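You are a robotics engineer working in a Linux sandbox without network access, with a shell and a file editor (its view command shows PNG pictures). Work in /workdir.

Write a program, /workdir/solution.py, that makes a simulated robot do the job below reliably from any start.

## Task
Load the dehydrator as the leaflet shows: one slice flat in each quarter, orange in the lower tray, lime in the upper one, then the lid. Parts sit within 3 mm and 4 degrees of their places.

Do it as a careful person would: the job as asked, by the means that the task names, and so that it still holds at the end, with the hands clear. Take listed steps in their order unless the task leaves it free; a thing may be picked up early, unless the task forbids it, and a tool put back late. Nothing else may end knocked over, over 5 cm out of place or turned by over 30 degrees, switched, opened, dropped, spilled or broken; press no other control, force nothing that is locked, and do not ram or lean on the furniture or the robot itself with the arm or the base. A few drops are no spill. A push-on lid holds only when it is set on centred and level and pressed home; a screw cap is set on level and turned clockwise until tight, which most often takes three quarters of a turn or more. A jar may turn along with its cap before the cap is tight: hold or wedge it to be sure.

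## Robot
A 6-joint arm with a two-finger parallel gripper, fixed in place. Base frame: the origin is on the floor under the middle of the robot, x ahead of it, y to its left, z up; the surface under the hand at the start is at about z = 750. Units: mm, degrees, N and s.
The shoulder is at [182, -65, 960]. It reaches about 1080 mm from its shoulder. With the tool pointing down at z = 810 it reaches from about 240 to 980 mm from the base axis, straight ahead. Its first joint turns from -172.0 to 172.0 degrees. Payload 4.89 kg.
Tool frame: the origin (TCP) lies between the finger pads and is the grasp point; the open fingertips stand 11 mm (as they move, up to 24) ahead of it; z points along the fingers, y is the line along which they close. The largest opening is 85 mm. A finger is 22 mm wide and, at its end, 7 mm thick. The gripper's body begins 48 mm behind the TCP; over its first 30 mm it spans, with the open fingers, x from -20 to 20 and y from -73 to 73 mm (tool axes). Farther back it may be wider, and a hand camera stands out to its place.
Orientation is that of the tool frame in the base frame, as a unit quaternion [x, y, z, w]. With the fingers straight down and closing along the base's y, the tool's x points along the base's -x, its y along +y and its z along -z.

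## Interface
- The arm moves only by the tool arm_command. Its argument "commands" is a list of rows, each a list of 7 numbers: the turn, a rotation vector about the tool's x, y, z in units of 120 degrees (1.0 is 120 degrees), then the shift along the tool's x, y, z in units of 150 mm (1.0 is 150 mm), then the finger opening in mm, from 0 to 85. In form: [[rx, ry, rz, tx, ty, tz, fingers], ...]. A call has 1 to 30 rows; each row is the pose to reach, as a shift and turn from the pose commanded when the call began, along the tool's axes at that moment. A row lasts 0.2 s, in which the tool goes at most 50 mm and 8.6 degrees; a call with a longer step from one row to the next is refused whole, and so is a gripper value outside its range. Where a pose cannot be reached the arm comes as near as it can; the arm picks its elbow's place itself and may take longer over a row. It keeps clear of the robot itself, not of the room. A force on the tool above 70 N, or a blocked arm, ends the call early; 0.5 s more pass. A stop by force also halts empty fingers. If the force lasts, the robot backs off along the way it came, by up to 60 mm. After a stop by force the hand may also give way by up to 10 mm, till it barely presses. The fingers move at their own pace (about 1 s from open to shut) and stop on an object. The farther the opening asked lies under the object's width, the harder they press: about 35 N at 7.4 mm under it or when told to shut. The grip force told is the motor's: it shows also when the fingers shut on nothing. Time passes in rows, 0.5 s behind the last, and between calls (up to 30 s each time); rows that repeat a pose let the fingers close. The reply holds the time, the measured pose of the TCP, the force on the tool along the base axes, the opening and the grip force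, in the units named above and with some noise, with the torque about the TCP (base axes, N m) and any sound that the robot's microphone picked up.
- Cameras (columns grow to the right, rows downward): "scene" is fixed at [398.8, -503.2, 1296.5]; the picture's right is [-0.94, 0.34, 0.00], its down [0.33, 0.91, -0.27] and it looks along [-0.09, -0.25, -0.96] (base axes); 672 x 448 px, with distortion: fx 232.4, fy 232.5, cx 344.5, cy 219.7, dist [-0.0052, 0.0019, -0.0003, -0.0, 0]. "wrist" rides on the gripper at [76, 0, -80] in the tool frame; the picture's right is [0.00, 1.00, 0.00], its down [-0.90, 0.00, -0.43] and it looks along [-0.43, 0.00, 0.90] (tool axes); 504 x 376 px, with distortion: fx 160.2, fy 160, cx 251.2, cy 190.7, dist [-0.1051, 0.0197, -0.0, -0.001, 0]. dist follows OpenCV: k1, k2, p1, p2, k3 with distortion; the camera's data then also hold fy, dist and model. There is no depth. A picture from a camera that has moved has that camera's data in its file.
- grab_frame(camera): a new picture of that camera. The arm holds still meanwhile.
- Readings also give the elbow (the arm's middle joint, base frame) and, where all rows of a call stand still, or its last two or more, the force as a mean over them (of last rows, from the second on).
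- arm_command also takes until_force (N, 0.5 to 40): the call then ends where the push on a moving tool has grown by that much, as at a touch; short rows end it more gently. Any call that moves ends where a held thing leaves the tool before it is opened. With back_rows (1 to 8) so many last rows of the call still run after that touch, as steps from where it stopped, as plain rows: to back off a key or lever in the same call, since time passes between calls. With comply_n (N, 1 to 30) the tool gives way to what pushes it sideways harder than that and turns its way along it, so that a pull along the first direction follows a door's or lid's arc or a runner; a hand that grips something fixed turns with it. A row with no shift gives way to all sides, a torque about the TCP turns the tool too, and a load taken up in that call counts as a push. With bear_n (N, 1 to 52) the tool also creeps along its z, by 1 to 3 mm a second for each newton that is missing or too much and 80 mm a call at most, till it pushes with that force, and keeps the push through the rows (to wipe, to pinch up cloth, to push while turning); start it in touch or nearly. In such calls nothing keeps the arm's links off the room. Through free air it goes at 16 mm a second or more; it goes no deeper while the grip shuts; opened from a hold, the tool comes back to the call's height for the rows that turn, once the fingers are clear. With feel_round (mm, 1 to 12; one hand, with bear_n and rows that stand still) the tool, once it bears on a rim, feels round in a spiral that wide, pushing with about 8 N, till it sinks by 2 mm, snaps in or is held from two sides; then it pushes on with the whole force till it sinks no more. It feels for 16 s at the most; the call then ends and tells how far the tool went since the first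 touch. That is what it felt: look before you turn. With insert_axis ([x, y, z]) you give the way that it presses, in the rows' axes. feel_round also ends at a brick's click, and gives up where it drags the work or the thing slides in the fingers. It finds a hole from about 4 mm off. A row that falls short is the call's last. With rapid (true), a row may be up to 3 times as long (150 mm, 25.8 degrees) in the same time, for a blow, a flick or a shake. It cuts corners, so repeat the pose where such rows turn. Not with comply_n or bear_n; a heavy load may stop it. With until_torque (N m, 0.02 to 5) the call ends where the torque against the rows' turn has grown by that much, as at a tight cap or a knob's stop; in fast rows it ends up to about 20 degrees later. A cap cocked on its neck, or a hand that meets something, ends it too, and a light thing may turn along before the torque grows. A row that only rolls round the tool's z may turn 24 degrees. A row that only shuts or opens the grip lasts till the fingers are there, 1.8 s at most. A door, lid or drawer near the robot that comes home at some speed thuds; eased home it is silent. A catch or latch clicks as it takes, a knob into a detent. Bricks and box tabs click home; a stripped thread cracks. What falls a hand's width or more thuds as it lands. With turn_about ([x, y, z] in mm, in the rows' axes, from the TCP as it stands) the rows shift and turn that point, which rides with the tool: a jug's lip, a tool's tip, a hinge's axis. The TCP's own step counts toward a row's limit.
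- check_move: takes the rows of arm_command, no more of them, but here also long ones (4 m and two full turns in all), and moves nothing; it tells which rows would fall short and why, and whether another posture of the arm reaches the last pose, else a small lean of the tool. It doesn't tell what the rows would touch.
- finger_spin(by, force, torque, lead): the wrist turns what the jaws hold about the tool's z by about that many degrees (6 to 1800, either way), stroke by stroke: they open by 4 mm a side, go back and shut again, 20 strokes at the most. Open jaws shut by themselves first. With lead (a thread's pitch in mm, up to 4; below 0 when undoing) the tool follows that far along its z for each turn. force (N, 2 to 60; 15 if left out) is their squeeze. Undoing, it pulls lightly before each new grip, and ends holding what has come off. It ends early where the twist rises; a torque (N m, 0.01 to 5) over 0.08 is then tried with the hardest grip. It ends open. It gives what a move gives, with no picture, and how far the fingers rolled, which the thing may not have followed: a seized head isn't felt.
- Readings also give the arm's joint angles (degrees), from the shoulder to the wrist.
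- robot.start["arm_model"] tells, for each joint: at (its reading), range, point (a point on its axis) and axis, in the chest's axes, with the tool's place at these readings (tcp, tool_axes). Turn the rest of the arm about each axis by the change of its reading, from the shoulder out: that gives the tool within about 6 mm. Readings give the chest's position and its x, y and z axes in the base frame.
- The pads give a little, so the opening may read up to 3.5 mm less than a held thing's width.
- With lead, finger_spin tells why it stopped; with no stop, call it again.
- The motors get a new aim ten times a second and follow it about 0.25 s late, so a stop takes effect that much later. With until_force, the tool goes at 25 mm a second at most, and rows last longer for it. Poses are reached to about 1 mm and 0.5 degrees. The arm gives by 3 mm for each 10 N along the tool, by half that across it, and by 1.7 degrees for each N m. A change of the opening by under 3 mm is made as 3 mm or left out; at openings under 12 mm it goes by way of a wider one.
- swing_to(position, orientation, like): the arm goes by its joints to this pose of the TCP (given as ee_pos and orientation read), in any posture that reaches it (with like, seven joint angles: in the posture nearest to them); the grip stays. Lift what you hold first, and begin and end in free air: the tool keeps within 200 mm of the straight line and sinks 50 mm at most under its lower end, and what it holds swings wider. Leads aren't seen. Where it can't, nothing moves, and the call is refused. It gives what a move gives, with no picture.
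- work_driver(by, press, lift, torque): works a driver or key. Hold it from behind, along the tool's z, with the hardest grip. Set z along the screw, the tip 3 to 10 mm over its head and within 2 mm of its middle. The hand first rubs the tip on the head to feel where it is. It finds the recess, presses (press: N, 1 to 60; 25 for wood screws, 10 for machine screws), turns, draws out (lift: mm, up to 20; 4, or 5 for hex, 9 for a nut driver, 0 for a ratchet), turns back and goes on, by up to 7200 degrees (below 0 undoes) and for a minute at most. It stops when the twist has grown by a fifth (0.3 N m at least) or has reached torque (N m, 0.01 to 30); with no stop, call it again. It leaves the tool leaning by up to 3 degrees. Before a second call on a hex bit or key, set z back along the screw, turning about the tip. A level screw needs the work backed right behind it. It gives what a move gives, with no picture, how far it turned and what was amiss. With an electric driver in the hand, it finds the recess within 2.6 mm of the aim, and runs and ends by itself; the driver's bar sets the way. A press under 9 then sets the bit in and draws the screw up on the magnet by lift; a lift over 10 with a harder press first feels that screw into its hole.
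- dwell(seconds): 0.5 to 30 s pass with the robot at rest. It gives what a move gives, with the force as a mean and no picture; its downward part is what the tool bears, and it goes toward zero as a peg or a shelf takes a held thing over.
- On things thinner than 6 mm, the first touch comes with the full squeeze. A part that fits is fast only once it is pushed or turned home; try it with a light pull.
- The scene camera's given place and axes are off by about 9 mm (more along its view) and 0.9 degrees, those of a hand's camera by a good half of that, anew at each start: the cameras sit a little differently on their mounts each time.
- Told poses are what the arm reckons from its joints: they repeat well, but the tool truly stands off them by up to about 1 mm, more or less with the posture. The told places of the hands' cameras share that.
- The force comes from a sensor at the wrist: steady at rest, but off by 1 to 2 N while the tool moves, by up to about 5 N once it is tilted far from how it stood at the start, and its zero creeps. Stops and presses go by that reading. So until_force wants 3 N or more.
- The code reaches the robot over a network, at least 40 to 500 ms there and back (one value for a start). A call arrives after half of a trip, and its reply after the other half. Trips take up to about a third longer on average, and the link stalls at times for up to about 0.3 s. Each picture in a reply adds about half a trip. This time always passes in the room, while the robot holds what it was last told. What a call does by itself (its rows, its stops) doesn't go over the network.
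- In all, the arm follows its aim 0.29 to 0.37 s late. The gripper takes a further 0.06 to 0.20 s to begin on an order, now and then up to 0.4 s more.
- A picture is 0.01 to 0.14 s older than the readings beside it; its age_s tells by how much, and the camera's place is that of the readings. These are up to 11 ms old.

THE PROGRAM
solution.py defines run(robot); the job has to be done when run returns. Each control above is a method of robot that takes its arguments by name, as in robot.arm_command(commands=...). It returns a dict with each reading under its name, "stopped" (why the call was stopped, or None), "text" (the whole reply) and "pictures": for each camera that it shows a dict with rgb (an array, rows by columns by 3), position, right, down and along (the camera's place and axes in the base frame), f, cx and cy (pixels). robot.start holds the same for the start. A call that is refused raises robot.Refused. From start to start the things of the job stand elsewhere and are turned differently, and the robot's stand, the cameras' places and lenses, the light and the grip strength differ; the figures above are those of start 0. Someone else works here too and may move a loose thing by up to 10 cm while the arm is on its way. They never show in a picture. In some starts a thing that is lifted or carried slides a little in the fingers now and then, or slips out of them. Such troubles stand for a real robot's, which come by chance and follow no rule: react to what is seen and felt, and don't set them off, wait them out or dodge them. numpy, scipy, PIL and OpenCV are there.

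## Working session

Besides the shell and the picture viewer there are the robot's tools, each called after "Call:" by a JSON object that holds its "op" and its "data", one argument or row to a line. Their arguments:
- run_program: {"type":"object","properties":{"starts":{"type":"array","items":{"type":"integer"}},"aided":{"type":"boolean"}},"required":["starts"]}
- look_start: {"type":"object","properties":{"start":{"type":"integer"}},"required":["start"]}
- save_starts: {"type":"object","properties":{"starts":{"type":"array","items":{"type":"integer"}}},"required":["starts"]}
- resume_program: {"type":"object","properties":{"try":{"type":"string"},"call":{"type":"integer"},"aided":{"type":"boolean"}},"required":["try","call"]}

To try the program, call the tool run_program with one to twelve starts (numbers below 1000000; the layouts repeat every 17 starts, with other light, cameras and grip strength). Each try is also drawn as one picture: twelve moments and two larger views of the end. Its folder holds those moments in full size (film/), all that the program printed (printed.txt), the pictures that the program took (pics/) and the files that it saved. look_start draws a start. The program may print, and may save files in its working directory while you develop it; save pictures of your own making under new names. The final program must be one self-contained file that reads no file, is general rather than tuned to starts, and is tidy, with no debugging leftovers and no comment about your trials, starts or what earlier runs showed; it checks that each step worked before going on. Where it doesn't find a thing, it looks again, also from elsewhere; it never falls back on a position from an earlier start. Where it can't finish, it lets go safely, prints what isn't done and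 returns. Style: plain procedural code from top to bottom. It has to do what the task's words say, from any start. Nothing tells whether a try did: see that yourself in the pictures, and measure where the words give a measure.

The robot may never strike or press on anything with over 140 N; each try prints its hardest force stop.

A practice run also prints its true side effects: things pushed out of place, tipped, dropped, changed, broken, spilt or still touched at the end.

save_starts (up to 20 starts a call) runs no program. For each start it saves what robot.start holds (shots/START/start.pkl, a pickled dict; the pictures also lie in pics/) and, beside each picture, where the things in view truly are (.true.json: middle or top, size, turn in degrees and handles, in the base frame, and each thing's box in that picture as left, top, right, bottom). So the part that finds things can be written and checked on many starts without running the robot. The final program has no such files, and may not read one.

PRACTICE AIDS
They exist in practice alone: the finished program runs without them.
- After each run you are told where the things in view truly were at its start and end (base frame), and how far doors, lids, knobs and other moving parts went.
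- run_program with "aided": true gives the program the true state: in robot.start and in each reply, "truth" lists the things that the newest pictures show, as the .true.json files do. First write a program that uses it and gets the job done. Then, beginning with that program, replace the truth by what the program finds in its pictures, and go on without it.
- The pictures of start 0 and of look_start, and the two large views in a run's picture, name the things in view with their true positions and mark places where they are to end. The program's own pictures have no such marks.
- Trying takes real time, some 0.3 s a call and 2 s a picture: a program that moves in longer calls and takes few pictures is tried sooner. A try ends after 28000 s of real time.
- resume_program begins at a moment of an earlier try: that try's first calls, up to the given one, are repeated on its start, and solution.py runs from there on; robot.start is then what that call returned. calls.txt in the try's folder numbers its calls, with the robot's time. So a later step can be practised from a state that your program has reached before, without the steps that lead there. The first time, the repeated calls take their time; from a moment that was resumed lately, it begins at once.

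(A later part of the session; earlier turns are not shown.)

```bash
cd /workdir; md5sum solution.py; ls runs/033_start83; cat runs/033_start83/calls.txt | head -70; cat runs/033_start83/printed.txt
```

```text
2e8e057ebd79d8fdb0cb300bf69b4b0a  solution.py
calls.txt
film
film.png
pics
printed.txt
solution.py
1 7.3 s arm_command
2 8.4 s arm_command
3 9.4 s arm_command
4 10.6 s arm_command
5 11.7 s arm_command
6 12.7 s arm_command
7 13.8 s arm_command
8 14.9 s arm_command
9 16.0 s arm_command
10 17.1 s arm_command
11 18.2 s arm_command
12 19.2 s arm_command
13 20.3 s arm_command
14 21.3 s arm_command
15 22.4 s arm_command
16 23.5 s arm_command
17 24.5 s arm_command
18 25.6 s arm_command
19 26.6 s arm_command
20 27.8 s arm_command
21 28.8 s arm_command
22 29.9 s arm_command
23 30.9 s arm_command
24 32.0 s arm_command
25 33.1 s arm_command
26 34.1 s arm_command
27 35.2 s arm_command
28 36.3 s arm_command
29 37.4 s arm_command
30 38.4 s arm_command
31 39.5 s arm_command
32 40.6 s arm_command
33 41.6 s arm_command
34 42.7 s arm_command
35 43.7 s arm_command
36 44.8 s arm_command
37 45.9 s arm_command
38 46.9 s arm_command
39 47.9 s arm_command
40 49.0 s arm_command
41 50.0 s arm_command
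42 51.1 s arm_command
43 52.2 s arm_command
44 53.3 s arm_command
45 54.4 s arm_command
46 55.5 s arm_command
47 56.6 s arm_command
48 57.6 s arm_command
49 58.7 s arm_command
50 59.8 s arm_command
51 60.8 s arm_command
52 61.9 s arm_command
53 62.9 s arm_command
54 64.0 s arm_command
55 65.1 s arm_command
56 66.1 s arm_command
At finding the base: the arm did not reach its aim.
At finding the base: the arm did not reach its aim.
At finding the base: the arm did not reach its aim.
At finding the base: the arm did not reach its aim.
At finding the base: the arm did not reach its aim.
At finding the base: the arm did not reach its aim.
At finding the base: the arm did not reach its aim.
At finding the base: the arm did not reach its aim.
Not done: finding the base, finding the parts, the lower tray, the orange slices, the upper tray, the lime slices, the lid
```

```bash
cd /workdir/dev; cat p3_arm.py
```

```text
# ---------------------------------------------------------------- the arm

def note(job, reply):
    """Take over the readings of a reply."""
    job.hand = np.eye(4)
    job.hand[:3, :3] = Rotation.from_quat(reply["orientation"]).as_matrix()
    job.hand[:3, 3] = reply["ee_pos"]
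    job.width, job.squeeze = reply["gripper_width"], reply["grip_force"]


def arm_sizes(start):
    """The lengths that decide what the arm reaches, from its model."""
    model = start["arm_model"]
    points, axes = np.array(model["point"]), np.array(model["axis"])
    upper, fore = (np.linalg.norm(np.cross(points[j] - points[i], axes[1])) for i, j in ((1, 3), (3, 4)))
    return SimpleNamespace(shoulder=points[0] + start["chest position"], upper=upper, fore=fore,
                           sideways=(points[6] - points[0]) @ axes[1],
                           wrist=(points[5] - points[6]) @ axes[5],
                           tool=(model["tcp"] - points[5]) @ axes[6])


def posture(job, T):
    """For a tool pose: the arm's spare reach (mm), and the angles of its first, second and last joints."""
    arm = job.arm
    centre = T[:3, 3] - arm.tool * T[:3, 2] - arm.shoulder
    swing = np.arctan2(centre[1], centre[0]) - np.arcsin(min(1.0, arm.sideways / np.hypot(*centre[:2])))
    hinge = np.cross([-np.sin(swing), np.cos(swing), 0], T[:3, 2])
    hinge /= np.linalg.norm(hinge) + 1e-9
    wrist = centre + arm.wrist * hinge
    out = wrist @ [np.cos(swing), np.sin(swing), 0]
    span = np.hypot(out, wrist[2])
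    bend = np.arccos(np.clip((arm.upper ** 2 + span ** 2 - arm.fore ** 2) / (2 * arm.upper * span), -1, 1))
    return SimpleNamespace(spare=arm.upper + arm.fore - span, swing=np.degrees(swing),
                           pitch=np.degrees(np.arctan2(out, wrist[2]) - bend),
                           roll=np.degrees(np.arctan2(-hinge @ T[:3, 1], hinge @ T[:3, 0])))


def leeway(job, T):
    """About how far (mm) a tool pose is from the end of the reach, of the wrist's roll, and from the robot's mast."""
    arm = posture(job, T)
    mast = -105.5 - 0.42 * max(0.0, arm.pitch - 21)
    return min(arm.spare - 9, 165 - abs(arm.roll), 7 * (arm.swing - mast))


def reachable(job, T):
    return leeway(job, T) > 0


def twist(job, A, B):
    """The turn about the vertical from tool pose A to B that keeps the last joint in its range."""
    a, b = posture(job, A), posture(job, B)
    return (b.swing - a.swing + 180) % 360 - 180 - (b.roll - a.roll)


def pointing_down(yaw, lean=0.0):
    """The tool with its camera towards yaw, and its fingers leaning that way by lean."""
    return level(0, 0, 0, yaw) @ pose(turn=(180, 0, 0)) @ pose(turn=(0, lean, 0))


def shifted(T, position):
    return pose(position - T[:3, 3]) @ T


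def path(job, A, B, step):
    """Tool poses on the straight line from A to B, at most step mm and 8 degrees apart."""
    turn = twist(job, A, B)
    rest = turn_between(A, level(0, 0, 0, -turn) @ B)
    shift = B[:3, 3] - A[:3, 3]
    count = int(max(np.linalg.norm(shift) / step, (abs(turn) + np.linalg.norm(rest)) / 8)) + 1
    return [shifted(level(0, 0, 0, turn * share) @ A @ pose(turn=rest * share), A[:3, 3] + shift * share)
            for share in np.arange(1, count + 1) / count]


def holds(job):
    """Whether the fingers have the held thing between them. The squeeze may take a moment to build up."""
    if job.squeeze < 1.5:
        note(job, job.robot.dwell(seconds=0.6))
    return job.squeeze > 1.2 and abs(job.width - GRIP_WIDTH[job.held.kind]) < 5


def move(job, goal, step=45.0, feel=None):
    """Move the tool straight to a pose. With feel (N) it stops at a touch, and tells whether it did."""
    for _ in range(6):
        poses = path(job, job.hand, goal, step)
        rows = [[*turn_between(job.hand, T) / 120, *(T[:3, 3] - job.hand[:3, 3]) @ job.hand[:3, :3] / 150, job.opening]
                for T in poses[:21]]
        reply = job.robot.arm_command(commands=np.array(rows).tolist(), **({"until_force": feel} if feel else {}))
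        note(job, reply)
        if job.held and not holds(job):
            raise Trouble(f"the {job.held.kind} slipped out of the fingers")
        if reply["stopped"] and feel:
            return True
        if reply["stopped"]:
            raise Trouble(f"the arm was stopped: {reply['stopped']}")
        if len(rows) == len(poses) and np.linalg.norm(goal[:3, 3] - job.hand[:3, 3]) < 4:
            return False
    raise Trouble("the arm did not reach its aim")


def set_fingers(job, opening):
    job.opening = float(opening)
    note(job, job.robot.arm_command(commands=[[0.0] * 6 + [job.opening]] * 2))


def safe_height(job):
    """Everything on the worktop lies well below this."""
    return max([job.table + HEIGHT["base"]]
               + [propped(thing.kind, thing.pose[2, 3], 1.4 * tilt_of(thing.pose)) + HEIGHT[thing.kind]
                  for thing in job.stack + job.loose]) + 18


def lifted(job, T, load=None):
    """The tool pose above T at which the fingertips, and a thing held at load, are at a safe height."""
    lowest = apply(T, [[x, 0, 24] for x in (-11, 11)])[:, 2].min()
    if load:
        corners = HALF_SIZE[load.kind] * np.array([[x, y, 0] for x in (-1, 1) for y in (-1, 1)])
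        lowest = min(lowest, apply(T @ load.pose, corners)[:, 2].min())
    return raised(T, max(0.0, safe_height(job) - lowest))


def travel(job, goal):
    """Go up, across and to a place above the goal, clear of the things and of the leaflet behind the base."""
    step = 25.0 if job.held else 45.0
    start, end = lifted(job, job.hand, job.held), lifted(job, goal, job.held)
    if start[2, 3] > job.hand[2, 3] + 5:
        move(job, start, step)
    stops = [start, end]
    for T in (start, end):
        behind = (T[:3, 3] - job.stack[0].pose[:3, 3]) @ job.inwards - 45 if job.stack else 0
        if behind > 10 and apart(start, end) > 200:
            stops.insert(-1, pose(-behind * job.inwards) @ T)
    front = np.r_[(job.middle[:3, 3] - 130 * job.inwards)[:2], max(start[2, 3], end[2, 3])]
    routes = [stops, [start, shifted(start, front), end], [start, shifted(end, front), end],
              [start, shifted(start, front), shifted(end, front), end]]

    def ease(route):
        least = min(leeway(job, T) for A, B in zip(route, route[1:]) for T in path(job, A, B, 45))
        return min(least, leeway(job, start) - 1, -3)

    for T in max(routes, key=ease)[1:]:
        move(job, T, step)


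def take_view(job):
    """A picture from the hand's camera, without the gripper in it."""
    view = make_view(job.robot.grab_frame(camera="wrist")["pictures"]["wrist"], job.mount)
    for half, outline in hand_pieces(job.width):
        hide(view, apply(job.hand, prism(half, outline)))
    return view


def look_down(job, T, distance, shift=(0, 0, 0), heading=None):
    """Take a picture with the camera this far above T and, as far as reach allows, towards heading."""
    heading = yaw_of(job.hand) if heading is None else heading
    options = []
    for lean in (0, 8, 16, 24, 32, 40, 48):
        for turn in range(-180, 180, 15):
            H = pointing_down(heading + turn, lean)
            ahead = 0.7 * distance * np.tan(np.radians(6 - lean)) * level(0, 0, 0, heading + turn)[:3, 0]
            H[:3, 3] = T[:3, 3] + [0, 0, distance] + shift + ahead - H[:3, :3] @ CAMERA_IN_TOOL
            H = lifted(job, H)
            strays_out = apart(H, job.middle) > max(350.0, apart(T, job.middle)) and distance < 250
            if reachable(job, H) and not strays_out:
                options.append((lean + 0.3 * abs(turn), H))
    if not options:
        raise Trouble("a place that has to be looked at is out of reach")
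    job.opening = 85.0
    travel(job, min(options, key=lambda option: option[0])[1])
    if job.width < 83:
        set_fingers(job, 85)
    return take_view(job)


# ---------------------------------------------------------------- choosing a grip

def blocks(thing):
    """A thing as upright blocks: pose, half sizes, corner radius and height."""
    T = thing.pose
    if thing.kind in SLICES:
        return [(T, (0, 0), HALF_SIZE[thing.kind], 6)]
    if thing.kind == "base":
        return [(T, (81, 81), 4, BASE_FLOOR + 2)]
    if thing.kind == "lid":
        return [(T, (80, 80), 0, 9), (T, (0, 0), 16, 30)]
    walls = [(T @ level(0, 0, 0, yaw) @ level(78.5, 0, 0), (1.5, 80), 0, 30) for yaw in (0, 90, 180, 270)]
    return walls + [(T, (0, 0), 15, HUB_TOP), (T, (77, 1.5), 0, 12), (T, (1.5, 77), 0, 12)]


def hand_points(kind, opening):
    """Points on the open hand and on its pads as they shut on a thing, and the room that each should be given."""
    camera = [CAMERA_IN_TOOL + [x, y, z] for x in (-22, 0, 22) for y in (-24, 0, 24) for z in (-30, 14)]
    body = [circles([42], z, 16)[0] - [back, 0, 0] for z in (-76, -95, -120, -150) for back in (0, 12)]
    pads = [[x, side * y, finger_reach(opening)] for x in np.linspace(-11, 11, 5) for side in (-1, 1)
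            for y in np.arange(GRIP_WIDTH[kind] / 2, opening / 2 + 7, 2)]
    pieces = hand_pieces(opening)
    pieces += [(10, [(y, -72), (y, -100)]) for y in (-68, 68)]
    points = np.vstack([prism(half, outline, 4) for half, outline in pieces] + [camera, pads] + body)
    return points, np.clip(0.2 * (finger_reach(opening) - 25 - points[:, 2]), 0, 7)


def clearance(T, hand, obstacles):
    """The least room (mm) that the hand has when it comes down to T."""
    points, margins = apply(T, hand[0]), hand[1]
    least = 50.0
    for B, half, radius, top in obstacles:
        local = (points - B[:3, 3]) @ B[:3, :3]
        outside = abs(local[:, :2]) - half
        beside = np.linalg.norm(outside.clip(0), axis=1) + outside.max(1).clip(max=0) - radius
        least = min(least, np.maximum(beside - margins, 2 * (local[:, 2] - top - margins)).min())
    return least


def grip_on(kind, yaw, lean, slide):
    """The tool's pose in a thing's frame: on the hub above the ribs, on the knob, or on a slice's rind."""
    G = pointing_down(yaw, lean)
    corner = {"tray": 13.5, "lid": 11.0}.get(kind, -2.0)  # height of the fingertips' lowest corner
    off_centre = np.clip(0.3 * lean + slide, -6, 6)
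    tip = corner + (11 - off_centre * np.sign(lean)) * np.sin(np.radians(abs(lean)))
    G[:3, 3] = [0, 0, tip] - G[:3, :3] @ [-off_centre, 0, finger_reach(GRIP_WIDTH[kind])]
    return G


def grip_options(job, kind, T, style, opening, obstacles, yaws):
    """(cost, yaw, tool pose) of the grips that reach a thing at T and touch nothing else."""
    hand = hand_points(kind, opening)
    near = [block for block in obstacles if apart(block[0], T) < 270]
    options = []
    for yaw in yaws:
        G = grip_on(kind, yaw, *style)
        H = T @ G
        load = SimpleNamespace(kind=kind, pose=np.linalg.inv(G))
        if reachable(job, H) and reachable(job, lifted(job, H, load)):
            room = clearance(H, hand, near)
            if room > 0.3:
                options.append((12 * max(0.0, 4 - room), yaw, H))
    return options


def obstacles_besides(job, thing):
    return [block for other in job.stack + job.loose if other is not thing for block in blocks(other)]


def place_for(job, kind, target, yaw, style, grip, obstacles):
    """(cost, tool pose) of the best way to set a thing, gripped from tool pose grip, down on its target."""
    yaws = np.arange(0, 360, 15) if kind in SLICES else yaw + np.arange(0, 360, 90)
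    options = grip_options(job, kind, target, style, release_opening(kind), obstacles, yaws)
    return min(((cost + 0.05 * abs(twist(job, grip, H)), H) for cost, _, H in options),
               key=lambda option: option[0], default=None)


def release_opening(kind):
    return GRIP_WIDTH[kind] + (4.5 if kind in SLICES else 12)


def awkwardness(job, thing, H):
    """What speaks against gripping a thing from tool pose H."""
    closing = H[:3, 1]
    cost = 0.03 * abs(twist(job, job.hand, H)) + 0.04 * abs(posture(job, H).roll - 100) + 60 * abs(closing[2])
    if thing.kind in job.rows and not on_stack(job, thing):
        # To miss the rack, the fingers close across it for a slice on it, and along it for a slice beside it.
        along = min(1.0, abs(closing @ job.rows[thing.kind]))
        on_rack = thing.pose[2, 3] > job.table + RACK_HEIGHT - 1
        cost += min(8.0, 20 * along) if on_rack else 60 * np.sqrt(1 - along ** 2)
    return cost + 30 * sum(apart(H, T) < 4 and abs(closing @ T[:3, 1]) > 0.95 for T in job.failed)


def plan(job, thing, target):
    """The best grip, if any, with which a thing can be taken from where it is and set down on its target."""
    kind = thing.kind
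    obstacles = obstacles_besides(job, thing)
    leans = (0, 6, 12, -8, 18, 24, -16, 30, 36, -24, 42, -32)
    slides = (0, -5, 5) if kind in SLICES and on_stack(job, thing) else (0,)
    best = None
    for style in ((lean, slide) for lean in leans for slide in slides):
        for spare in (12, 6) if kind in SLICES else (18,):
            toll = max(style[0], -1.5 * style[0]) + abs(style[1]) + (10 if spare == 6 else 0)
            if best and best.cost < toll:
                continue
            opening = GRIP_WIDTH[kind] + spare
            picks = [(cost + toll + awkwardness(job, thing, H), yaw, H) for cost, yaw, H
                     in grip_options(job, kind, thing.pose, style, opening, obstacles, range(0, 360, 5))]
            for cost, yaw, H in sorted(picks, key=lambda option: option[0])[:3 if kind in SLICES else 20]:
                place = place_for(job, kind, target, yaw, style, H, obstacles)
                if place and (not best or cost + place[0] < best.cost):
                    best = SimpleNamespace(cost=cost + place[0], pick=H, place=place[1], opening=opening)
    return best
```

```bash
cd /workdir/dev; cat p4_job.py
```

```text
# ---------------------------------------------------------------- looking round

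def long_way(things):
    """The horizontal direction in which these things are spread out most."""
    places = np.array([thing.pose[:3, 3] * [1, 1, 0] for thing in things])
    return np.linalg.svd(places - places.mean(0))[2][0]


def in_range(job, T):
    return 300 < np.linalg.norm(T[:2, 3] - job.arm.shoulder[:2]) < 1120


def first_glance(job):
    """Find the work area in the first pictures. Its things stand in a row; inwards points across that row."""
    trays = []
    for view in map(make_view, job.robot.start["pictures"].values()):
        for x, y in ((x, y) for x in (-680, 0, 680) for y in (-680, 0, 680)):
            seen = glimpse(view, ("tray",), pose((x, y, 0)) @ job.hand, 345, job.table)
            trays += [tray for tray in seen if in_range(job, tray.pose)]
    trays.sort(key=lambda tray: -tray.quality)
    trays = trays[:1] + [tray for tray in trays if apart(tray.pose, trays[0].pose) > 120][:1]
    middle = np.mean([tray.pose[:2, 3] for tray in trays], 0) if trays else job.hand[:2, 3]
    outwards = np.r_[middle, 0] / np.linalg.norm(middle)
    across = np.cross(long_way(trays), [0, 0, 1]) if len(trays) > 1 else outwards
    job.middle = level(*(middle if trays else 750 * outwards[:2]), job.table)
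    job.inwards = across * np.sign(across @ outwards) if abs(across @ outwards) > 0.5 else outwards


def facing_robot(job):
    return np.degrees(np.arctan2(-job.inwards[1], -job.inwards[0]))


def off_axis(job, thing):
    """How far a thing lies from the dehydrator's axis, towards the nearest of its four sides."""
    return abs(apply(np.linalg.inv(job.stack[0].pose), thing.pose[:3, 3])[:2]).max()


def on_stack(job, thing):
    """Whether a thing lies on or in the dehydrator."""
    if not job.stack:
        return False
    return off_axis(job, thing) < 88 if thing.kind in SLICES else apart(thing.pose, job.stack[0].pose) < 160


def is_stacked(job, thing):
    """Whether a thing is one of the parts that have been fitted already."""
    return any(np.linalg.norm(thing.pose[:3, 3] - part.pose[:3, 3]) < 12 for part in job.stack[1:])


def survey(job, attempt):
    """Look over the worktop, each attempt from another place, and renew the list of loose things."""
    side, distance, turn = [(0, 350, 0), (250, 300, 0), (-250, 300, 0), (0, 270, -60),
                            (480, 330, 0), (-480, 330, -30)][attempt % 6]
    T = pose(side * np.cross(job.inwards, [0, 0, 1]) - 30 * job.inwards) @ job.middle
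    T[:2, 3] *= min(1.0, 830 / np.hypot(*T[:2, 3]))
    view = look_down(job, T, distance, heading=facing_robot(job) + turn)
    seen = [thing for thing in glimpse(view, ("tray", "lid", "base") + SLICES, T, 600, job.table)
            if in_range(job, thing.pose) and not on_stack(job, thing)]
    for thing in seen:
        remember(job, thing)
    for kind in SLICES:
        row = [thing for thing in seen if thing.kind == kind]
        if len(row) >= 3:
            job.rows[kind] = long_way(row[:4])


def find_parts(job):
    """Look round until all loose things have been seen, so that the hand can keep clear of them."""
    for attempt in range(3):
        survey(job, attempt)
        kinds = [thing.kind for thing in job.loose]
        if kinds.count("tray") >= 2 and "lid" in kinds and sum(kind in SLICES for kind in kinds) >= 8:
            return


def remember(job, thing):
    """Put a thing on the list of loose things, in place of what was thought to be there."""
    room = 20 if thing.kind in SLICES else 100
    job.loose = [other for other in job.loose
                 if (other.kind in SLICES) != (thing.kind in SLICES) or apart(other.pose, thing.pose) > room]
    job.loose.append(thing)


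def forget(job, thing):
    job.loose = [other for other in job.loose if other is not thing]


def top_of(kind, T):
    return raised(level(*T[:3, 3]), HEIGHT[kind])


def perch(job, thing):
    """The height of a tray's hub or rim, in a list, if a slice lies over one of them."""
    off = off_axis(job, thing)
    return [HUB_TOP] if off < 15 else [HEIGHT["tray"]] if 58 < off < 88 else []


def floors(job, thing):
    """The heights at which a thing can lie flat at its place."""
    if thing.kind not in SLICES:
        rim = [seat(job)[2, 3], seat(job)[2, 3] + NESTING] if on_stack(job, thing) else []
        return rim + [job.table]
    if on_stack(job, thing) and len(job.stack) > 1:
        return [job.stack[-1].pose[2, 3] + z for z in perch(job, thing) + [TRAY_FLOOR]]
    return [job.table + RACK_HEIGHT, job.table, job.table + TRAY_FLOOR]


def second_look(job, thing):
    """Measure a slice's height and tilt with one more picture from the side."""
    kind, first, (x, y) = thing.kind, thing.marks[0].view, thing.pose[:2, 3]
    towards = job.stack[0].pose[:3, 3] - (0 if on_stack(job, thing) else 400) * job.inwards
    aside = (towards - thing.pose[:3, 3]) * [1, 1, 0]
    views = [first, look_down(job, top_of(kind, thing.pose), 160, 100 * aside / np.linalg.norm(aside))]
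    guesses = [thing.pose] + [level(x, y, propped(kind, z, tilt)) @ T
                              for tilt in (0, 14, 30) for z in floors(job, thing) for T in tilted(tilt)]
    fits = []
    for guess in guesses:
        fits.append(fit(views, kind, guess, rise=10, tilt=15, windows=(5.0, 3.0, 2.0, 2.0)))
        if fits[-1].quality > 0.82:
            break
    thing = max(fits, key=lambda other: other.quality)
    height = thing.pose[2, 3]
    floor = min(floors(job, thing), key=lambda z: abs(z - height))
    if height < min(floors(job, thing)) + 1.5 or (abs(floor - height) < 3 and tilt_of(thing.pose) < 5):
        thing.pose = level(*fit([first], kind, level(*thing.pose[:2, 3], floor)).pose[:2, 3], floor)
    return thing


def things_near(job, view, guess):
    """The loose things of a guess's kind that a view of its place shows, flat or else askew."""
    kind, inside = guess.kind, on_stack(job, guess)
    if kind in SLICES:
        radius, count, rise, likely = 20 if inside else 125, 5, 3, floors(job, guess)[:2]
    else:
        radius, count, rise, likely = 125, 2, 10, floors(job, guess)[:1]
    searches = [(likely, (0,)), (floors(job, guess), (0, 10, 21, 33))]
    if not job.stack:  # the worktop's height has not been felt yet
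        searches = [(job.table + np.array([-12, -6, 0, 6, 12]), (0,))]
    for heights, tilts in searches:
        found = spot(view, kind, guess.pose, radius, heights, count, tilts, rise=rise, tilt=8)
        if kind not in SLICES:
            found = [thing for thing in found if not is_stacked(job, thing)]
        elif not inside:
            found = [thing for thing in found if has_colour(view, thing) and not on_stack(job, thing)]
        if any(apart(thing.pose, guess.pose) < HALF_SIZE[kind] * 1.5 for thing in found):
            break
    return found


def examine(job, guess):
    """Look closely where a thing is thought to be. Gives the nearest one of its kind, measured, or None."""
    kind = guess.kind
    forget(job, guess)
    for _ in range(3):
        distance = 170 if kind in SLICES else 190
        facing = guess.pose[:3, 2] * [1, 1, 0] * (0 if kind in SLICES else distance)
        view = look_down(job, top_of(kind, guess.pose), distance, facing)
        found = things_near(job, view, guess)
        job.loose = [other for other in job.loose if other.kind != kind or apart(other.pose, guess.pose) > 75
                     or not in_sight(view, other.pose[:3, 3])]
        if not found:
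            return None
        for other in found:
            remember(job, other)
        thing = min(found, key=lambda other: apart(other.pose, guess.pose))
        forget(job, thing)
        if apart(thing.pose, guess.pose) < 30 and (kind in SLICES or tilt_of(thing.pose) < tilt_of(guess.pose) + 8):
            break
        guess = thing
    if kind in SLICES:
        thing = second_look(job, thing)
    elif tilt_of(thing.pose) < 1:
        thing.pose = level(*thing.pose[:3, 3], yaw_of(thing.pose))
    if not is_there(thing):
        return None
    remember(job, thing)
    return thing


def find(job, kind, rank):
    """A loose thing of this kind, measured closely; the one that ranks lowest is tried first."""
    for attempt in range(7):
        for _ in range(5):
            guesses = [thing for thing in job.loose if thing.kind == kind]
            thing = guesses and examine(job, min(guesses, key=rank))
            if thing:
                return thing
        survey(job, attempt)
    raise Trouble(f"no {kind} was found")


def feel_table(job, base):
    """The worktop's height, from a light touch on the base's floor."""
    probes = [level(*base.pose[:2, 3], safe_height(job) + 24) @ pointing_down(yaw_of(job.hand), lean)
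              for lean in (0, 10, 20)]
    job.opening = 0.0
    travel(job, next((T for T in probes if reachable(job, T)), probes[0]))
    set_fingers(job, 0)
    if not move(job, raised(job.hand, -55), 3.0, feel=4):
        raise Trouble("the base's floor was not felt")
    return apply(job.hand, [[x, 0, finger_reach(0)] for x in (-11, 11)])[:, 2].min() - BASE_FLOOR


def calibrate(job):
    """Find the base, feel its height, and learn from several views of it how the camera sits on the hand."""
    base = find(job, "base", lambda thing: -thing.quality)
    table, fits = None, []
    for turn, distance, side in ((45, 150, 0), (0, 190, 90), (0, 190, -90), (-45, 270, 0), (-100, 130, 0),
                                 (-170, 190, 0)):
        shift = apply(level(0, 0, 0, facing_robot(job)), (0, side, 0))
        view = look_down(job, top_of("base", base.pose), distance, shift, facing_robot(job) + turn)
        found = spot(view, "base", base.pose, 25, base.pose[2, 3] + np.array([-5, 0, 5]), 1, rise=10, tilt=2)
        fits += found[:1]
        if found and table is None and turn <= -100:
            table = feel_table(job, found[0])
    if len(fits) < 5 or table is None:
        raise Trouble("the base was not seen from all sides")

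    marks = [thing.marks[0] for thing in fits]
    frames = [level(*base.pose[:2, 3], table, yaw_of(base.pose) + quarter_turns(base.pose, thing.pose))
              for thing in fits]

    def errors(x):
        return [misfit(m, pose((x[6], x[7], 0)) @ frame @ level(0, 0, 0, x[8]), 0, m.view.told @ pose(x[:3], x[3:6]))
                for m, frame in zip(marks, frames)]

    x = np.zeros(9)
    for _ in range(2):
        x = solve(lambda x: np.concatenate(errors(x)), [10, 10, 10, 1, 1, 1, 30, 30, 5], x)
    if max(np.median(abs(part)) for part in errors(x)) > 0.7:
        raise Trouble("the views of the base do not agree")
    job.mount, job.table = pose(x[:3], x[3:6]), table
    base.pose = level(*base.pose[:2, 3] + x[6:8], table, yaw_of(base.pose) + x[8])
    job.stack, job.loose, job.middle = [base], [], base.pose


def quarter_turns(A, B):
    """The multiple of 90 degrees that best turns A into B."""
    return 90 * np.round((yaw_of(B) - yaw_of(A)) / 90)


def upright_like(T, model):
    """T made level, at the height of model and turned like it but for less than 45 degrees."""
    return level(*T[:2, 3], model[2, 3], yaw_of(T) - quarter_turns(model, T))


# ---------------------------------------------------------------- the stack

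def seat(job):
    """Where the next tray or the lid belongs: on the top part, and as near the base's axis as that allows."""
    base, top = job.stack[0].pose, job.stack[-1]
    share = min(1.0, max(0.5, PLAY / (apart(base, top.pose) + 1e-9)))
    x, y = share * base[:2, 3] + (1 - share) * top.pose[:2, 3]
    yaw = (yaw_of(base) + yaw_of(top.pose) - quarter_turns(base, top.pose)) / 2
    return level(x, y, top.pose[2, 3] + HEIGHT[top.kind] - NESTING, yaw)


def lies_at(T, target, tolerance=2.5):
    turn = yaw_of(np.linalg.inv(target) @ upright_like(T, target))
    return apart(T, target) < tolerance and abs(turn) < 2 and tilt_of(T) < 1 and abs(T[2, 3] - target[2, 3]) < 3.2


def quarters(job):
    """The places of the slices in the top tray."""
    tray = job.stack[-1].pose
    floor = shifted(seat(job), np.r_[(tray[:2, 3] + job.stack[0].pose[:2, 3]) / 2, tray[2, 3] + TRAY_FLOOR])
    return [floor @ level(x, y, 0) for x in (-QUARTER, QUARTER) for y in (-QUARTER, QUARTER)]


def lies_high(job, thing):
    """Whether a slice lies above the top tray's floor. It may then hide another one in a quarter that looks free."""
    return thing.pose[2, 3] > job.stack[-1].pose[2, 3] + TRAY_FLOOR + 2


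def follow_stack(job, seen):
    """Take over where the top of the stack is seen to be. A tray may shift a little in the rim below."""
    top = job.stack[-1].pose
    seen = upright_like(seen, top)
    for thing in job.stack[-1:] if lies_at(seen, top) else job.stack:
        thing.pose = seen @ np.linalg.inv(top) @ thing.pose


def check_stack(job):
    """Look at the top of the stack, and follow it if it has been moved. Gives the view."""
    top = job.stack[-1]
    where, height = top.pose, top.pose[2, 3]
    freedom = dict(rise=5, tilt=5) if top.kind == "tray" else {}
    for turn, distance in ((0, 185), (0, 185), (40, 300), (0, 185), (-40, 330), (0, 185)):
        view = look_down(job, top_of(top.kind, where), distance, heading=yaw_of(job.hand) + turn)
        found = [thing for thing in [fit([view], top.kind, where, **freedom)] if thing.quality > 0.8]
        found = found or spot(view, top.kind, where, distance * 0.7, [height, height + NESTING], **freedom)
        if not found:
            continue
        seen = found[0].pose
        if apart(seen, where) < 30 and distance < 200:
            if top.kind == "tray" and (tilt_of(seen) > 1.1 or seen[2, 3] > height + 3.5):
                job.stack.pop()
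                remember(job, found[0])
                raise Trouble("the top tray has come out of its seat")
            follow_stack(job, fit([view], top.kind, upright_like(seen, top.pose)).pose)
            return view
        where = upright_like(seen, top.pose)
    raise Trouble("the dehydrator was not found again")


def check_slices(job, kind):
    """Look into the top tray. Gives the quarters that still lack a slice, and the slices that lie wrong."""
    view = check_stack(job)
    tray = job.stack[-1].pose
    places, hidden = quarters(job), covered(view, tray)
    perched = spot(view, kind, tray, 95, tray[2, 3] + np.array([HUB_TOP, HEIGHT["tray"]]), 6)
    placed, strays = [], [thing for thing in perched if thing.quality > 0.75 and perch(job, thing)]
    while len(hidden) >= 3:
        distances = np.linalg.norm(hidden[:, None] - hidden, axis=2)
        middle = hidden[distances[(distances < 16).sum(1).argmax()] < 24].mean(0)
        guess = SimpleNamespace(kind=kind, pose=level(*middle[:2], places[0][2, 3]))
        found = spot(view, kind, guess.pose, 15, [guess.pose[2, 3]], 1, rise=0.5, tilt=0.5)
        tolerance = 2.6 if any(apart(guess.pose, T) < 15 for T in job.failed) else 1.9
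        if found and any(apart(found[0].pose, T) < tolerance for T in places):
            placed.append(found[0])
        else:
            strays.append(found[0] if found else guess)
        hidden = hidden[np.linalg.norm(hidden - middle, axis=1) > 24]
    job.loose = [thing for thing in job.loose if not on_stack(job, thing)] + strays
    return [T for T in places if all(apart(T, thing.pose) > 5 for thing in placed)], strays


# ---------------------------------------------------------------- taking and setting down

def pick(job, thing, grip):
    """Take a thing with the planned grip, after a last look at it, and lift it a little."""
    kind, up = thing.kind, thing.pose[:3, 2]
    if not grip:
        raise Trouble(f"the fingers cannot get at the {kind}")
    job.opening = grip.opening
    travel(job, pose(28 * up) @ grip.pick)
    if abs(job.width - grip.opening) > 1.5:
        set_fingers(job, grip.opening)
    move(job, pose(28 * up) @ grip.pick)
    if kind in SLICES and on_stack(job, thing):
        view_over_tray(job)  # the wall may hide the slice, so it is the tray that has to be in its place
    else:
        again = fit([take_view(job)], kind, thing.pose, rise=0.3, tilt=0.5)
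        if not is_there(again) or apart(again.pose, thing.pose) > 3:
            raise Trouble(f"the {kind} is no longer where it was")

    # The fingertips advance as they close, so feel first whether there is room for that.
    advance = finger_reach(GRIP_WIDTH[kind]) - finger_reach(job.width) + 0.9
    move(job, pose(-advance * up) @ grip.pick, 4.0, feel=4)
    short = (job.hand[:3, 3] - grip.pick[:3, 3]) @ up + advance
    if short > (8 if tilt_of(thing.pose) > 5 else 5):
        job.failed.append(grip.pick)
        raise Trouble(f"the fingers met something on their way to the {kind}")
    move(job, pose(max(0.0, short) * up) @ grip.pick)
    forget(job, thing)
    grasp(job, thing, job.hand)
    move(job, raised(job.hand, 12), 4.0)


def grasp(job, thing, origin):
    """Close the fingers on a thing, gently on a slice. In case of trouble it goes back to tool pose origin."""
    kind = thing.kind
    set_fingers(job, GRIP_WIDTH[kind] - 3 if kind in SLICES else 0)
    job.held = SimpleNamespace(kind=kind, pose=np.linalg.inv(job.hand) @ thing.pose, origin=origin)
    if not holds(job):
        job.failed.append(job.hand)
        raise Trouble(f"the fingers missed the {kind}")


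def see_in_hand(job, view):
    """Measure how the held thing sits in the fingers. It may have slid down them."""
    kind = job.held.kind
    guess = job.hand @ job.held.pose
    freedom = dict(rise=0.5, tilt=6) if kind in SLICES else dict(rise=5, tilt=5)
    guesses = [raised(guess, -sag) for sag in ((0, 3, 6) if kind in SLICES else range(0, 19, 3))]
    fits = [fit([view], kind, T, **freedom) for T in guesses]
    if max(thing.quality for thing in fits) < 0.7:
        matches = [T for around in guesses for _, T in scan(view, kind, around, 15, 1.0, 1)]
        fits += [fit([view], kind, T @ level(0, 0, 0, quarter_turns(T, guess)), **freedom) for T in matches]
    thing = max(fits, key=lambda other: other.quality - 0.01 * np.linalg.norm((other.pose - guess)[:3, 3]))
    if thing.quality < 0.5:
        raise Trouble(f"the {kind} is not seen in the fingers")
    seen = thing.pose
    if kind in SLICES:
        # A picture tells only the line of sight to a slice: one that seems nearer to the camera has slid down.
        ray = (seen - view.camera)[:3, 3]
        places = [pose(ray * (guess[2, 3] - sag - seen[2, 3]) / ray[2]) @ seen for sag in range(8)]
        seen = places[np.argmin([apart(T, guess) ** 2 + 2.5 * (sag > 0) for sag, T in enumerate(places)])]
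    job.held.pose = np.linalg.inv(job.hand) @ seen


def hand_for(job, target, planned):
    """The tool pose, near the planned one, that puts the held thing on its target."""
    if job.held.kind in SLICES:
        return pose(target[:3, 3] + [0, 0, 3] - apply(planned @ job.held.pose, (0, 0, 3))) @ planned
    turn = quarter_turns(target, planned @ job.held.pose)
    return target @ level(0, 0, 0, turn) @ np.linalg.inv(job.held.pose)


def view_over_tray(job):
    """A picture whose camera is placed by the top tray in it, so that slices are measured against that tray."""
    view, top = take_view(job), job.stack[-1].pose
    trays = [fit([view], "tray", top, rise=1.5)]
    if trays[0].quality < 0.7:
        trays += spot(view, "tray", top, 110, [top[2, 3]], 1, rise=1.5)
    tray = max(trays, key=lambda thing: thing.quality)
    if is_there(tray):
        if apart(tray.pose, top) > 4:
            raise Trouble("the dehydrator is no longer where it was")
        seen = tray.pose @ level(0, 0, 0, quarter_turns(tray.pose, top))
        view.camera = top @ np.linalg.inv(seen) @ view.camera
    return view


def put_slice(job, target, planned):
    """Set the held slice down, and shift it if it is seen to lie off its place."""
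    held = job.held
    travel(job, hand_for(job, target, planned))
    see_in_hand(job, view_over_tray(job))
    H = hand_for(job, target, planned)
    move(job, raised(H, 30), 10.0)
    for last in (False, False, True):
        if not move(job, raised(H, -10), 3.0, feel=4) or job.hand[2, 3] > H[2, 3] + 8:
            raise Trouble(f"the {held.kind} did not come to rest at its place")
        release(job)
        thing = fit([view_over_tray(job)], held.kind, target, windows=(4.0, 2.0, 2.0))
        if last or not is_there(thing) or apart(thing.pose, target) < 1.2:
            break
        grasp(job, thing, held.origin)
        H = raised(hand_for(job, target, job.hand), -1)
        move(job, raised(job.hand, 4), 4.0)
        move(job, raised(H, 5), 4.0)
    move(job, raised(job.hand, 28), 7.0)


def drag(job, thing, place):
    """Draw a slice that lies hemmed in towards a place, with a light press of the shut fingers on its top."""
    top = top_of(thing.kind, thing.pose)
    touches = [top @ pointing_down(yaw_of(job.hand) + turn, lean) @ pose((min(11, lean), 0, -finger_reach(0)))
               for lean in (0, 12, 24, 36) for turn in range(0, 360, 30)]
    H = next((T for T in touches if reachable(job, T) and reachable(job, lifted(job, T))), touches[0])
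    job.opening = 0.0
    travel(job, H)
    set_fingers(job, 0)
    view_over_tray(job)
    move(job, raised(H, 12), 10.0)
    if not move(job, raised(H, -8), 1.5, feel=3):
        raise Trouble(f"the {thing.kind} was not felt")
    H = raised(job.hand, -1.2)
    share = 0.7 if lies_high(job, thing) else 1.0
    move(job, H)
    move(job, pose(share * (place - top)[:3, 3] * [1, 1, 0]) @ H, 2.0)
    move(job, raised(job.hand, 28), 7.0)


def put_part(job, target, planned):
    """Lower the held tray or lid into the rim; where it lands on the rim, try a little to each side."""
    travel(job, hand_for(job, target, planned))
    for x, y in ((0, 0), (0, 1), (0, -1), (1, 0), (-1, 0), (1.5, 1.5), (-1.5, -1.5), (1.5, -1.5), (-1.5, 1.5)):
        see_in_hand(job, take_view(job))
        H = hand_for(job, target @ level(0.8 * x, 0.8 * y, 0), planned)
        move(job, raised(H, 10), 10.0)
        if not move(job, raised(H, -4), 1.5, feel=4):
            break
        if job.hand[2, 3] < H[2, 3] + 2.3:
            release(job)
            move(job, raised(job.hand, 28), 7.0)
            return
        move(job, raised(job.hand, 6), 3.0)
    raise Trouble(f"the {job.held.kind} did not come to rest in the rim")


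def release(job):
    kind, job.held = job.held.kind, None
    set_fingers(job, release_opening(kind))


def let_go(job):
    """After trouble: set back what is still held, and bring the open hand up."""
    held = job.held
    if held and holds(job):
        try:
            travel(job, held.origin)
            move(job, raised(held.origin, -10), 4.0, feel=4)
        except Trouble as trouble:
            print(f"While setting it back, {trouble}.")
    if held:
        where = (job.hand @ held.pose)[:2, 3]
        job.loose.append(SimpleNamespace(kind=held.kind, pose=level(*where, job.table), quality=1.0))
        release(job)
    move(job, lifted(job, job.hand), 15.0)


# ---------------------------------------------------------------- the job

def add_part(job, kind):
    """Put a tray or the lid on the stack, and see that it sits in the rim below."""
    oranges = [thing.pose[:3, 3] for thing in job.loose if thing.kind == "orange"] or [job.middle[:3, 3]]
    near_oranges = pose(np.median(oranges, 0))
    if not any(thing.kind == kind and on_stack(job, thing) for thing in job.loose):
        check_stack(job)
    thing = find(job, kind, lambda other: (not on_stack(job, other), apart(other.pose, near_oranges)))
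    for tolerance in (1.3, 1.3, 1.8):
        if thing and not lies_at(thing.pose, seat(job), tolerance):
            grip = plan(job, thing, seat(job))
            pick(job, thing, grip)
            put_part(job, seat(job), grip.place)
            thing = examine(job, SimpleNamespace(kind=kind, pose=seat(job)))
    if not thing or not lies_at(thing.pose, seat(job)):
        raise Trouble(f"the {kind} does not sit in the rim")
    forget(job, thing)
    thing.pose = upright_like(thing.pose, seat(job))
    job.stack.append(thing)


def fill_tray(job, kind):
    """Lay slices into the top tray until each quarter is seen to have one at its place."""
    for _ in range(9):
        free, strays = check_slices(job, kind)
        if not free:
            return
        if strays:
            thing = examine(job, strays[0])
            if not thing:
                raise Trouble("something in the tray could not be made out")
            target = (max if lies_high(job, thing) else min)(free, key=lambda T: apart(T, thing.pose))
        else:
            thing = find(job, kind, lambda other: -apart(other.pose, job.stack[0].pose))
            target = max(free, key=lambda T: np.hypot(*T[:2, 3]))
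        grip = plan(job, thing, target)
        nearest = min(quarters(job), key=lambda T: apart(T, thing.pose))
        if strays and (not grip or (grip.cost > 60 and apart(thing.pose, nearest) > 8)):
            drag(job, thing, nearest)
        else:
            pick(job, thing, grip)
            put_slice(job, target, grip.place)
    raise Trouble(f"the {kind} slices do not all lie at their places")


def run(robot):
    job = SimpleNamespace(robot=robot, arm=arm_sizes(robot.start), opening=85.0, table=TABLE_GUESS,
                          mount=np.eye(4),  # correction of the hand camera's told pose
                          held=None,  # what the fingers hold, with its pose in the tool frame
                          stack=[],  # the base and the parts fitted on it
                          loose=[],  # the other things seen
                          rows={},  # the direction of each rack
                          failed=[])  # grips that did not work
    note(job, robot.start)
    first_glance(job)
    steps = [("finding the base", calibrate, ()),
             ("finding the parts", find_parts, ()),
             ("the lower tray", add_part, ("tray",)),
             ("the orange slices", fill_tray, ("orange",)),
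             ("the upper tray", add_part, ("tray",)),
             ("the lime slices", fill_tray, ("lime",)),
             ("the lid", add_part, ("lid",))]
    for number, (name, step, arguments) in enumerate(steps):
        stacked = len(job.stack)
        for _ in range(8):
            try:
                while len(job.stack) < stacked:
                    add_part(job, "tray")
                step(job, *arguments)
                break
            except (Trouble, robot.Refused) as trouble:
                print(f"At {name}: {trouble}.")
                try:
                    let_go(job)
                except (Trouble, robot.Refused) as trouble:
                    print(f"While drawing back: {trouble}.")
        else:
            print("Not done:", ", ".join(name for name, _, _ in steps[number:]))
            return
    print("The dehydrator is loaded.")
```

Call:
{"op": "save_starts", "data": {
  "starts": [83,66,91,92,93,94,95,96,97,98]
}}

```text
shots/83: start.pkl, pics/000_scene.true.json, pics/000_wrist.true.json
shots/66: start.pkl, pics/000_scene.true.json, pics/000_wrist.true.json
shots/91: start.pkl, pics/000_scene.true.json, pics/000_wrist.true.json
shots/92: start.pkl, pics/000_scene.true.json, pics/000_wrist.true.json
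shots/93: start.pkl, pics/000_scene.true.json, pics/000_wrist.true.json
shots/94: start.pkl, pics/000_scene.true.json, pics/000_wrist.true.json
shots/95: start.pkl, pics/000_scene.true.json, pics/000_wrist.true.json
shots/96: start.pkl, pics/000_scene.true.json, pics/000_wrist.true.json
shots/97: start.pkl, pics/000_scene.true.json, pics/000_wrist.true.json
shots/98: start.pkl, pics/000_scene.true.json, pics/000_wrist.true.json
```

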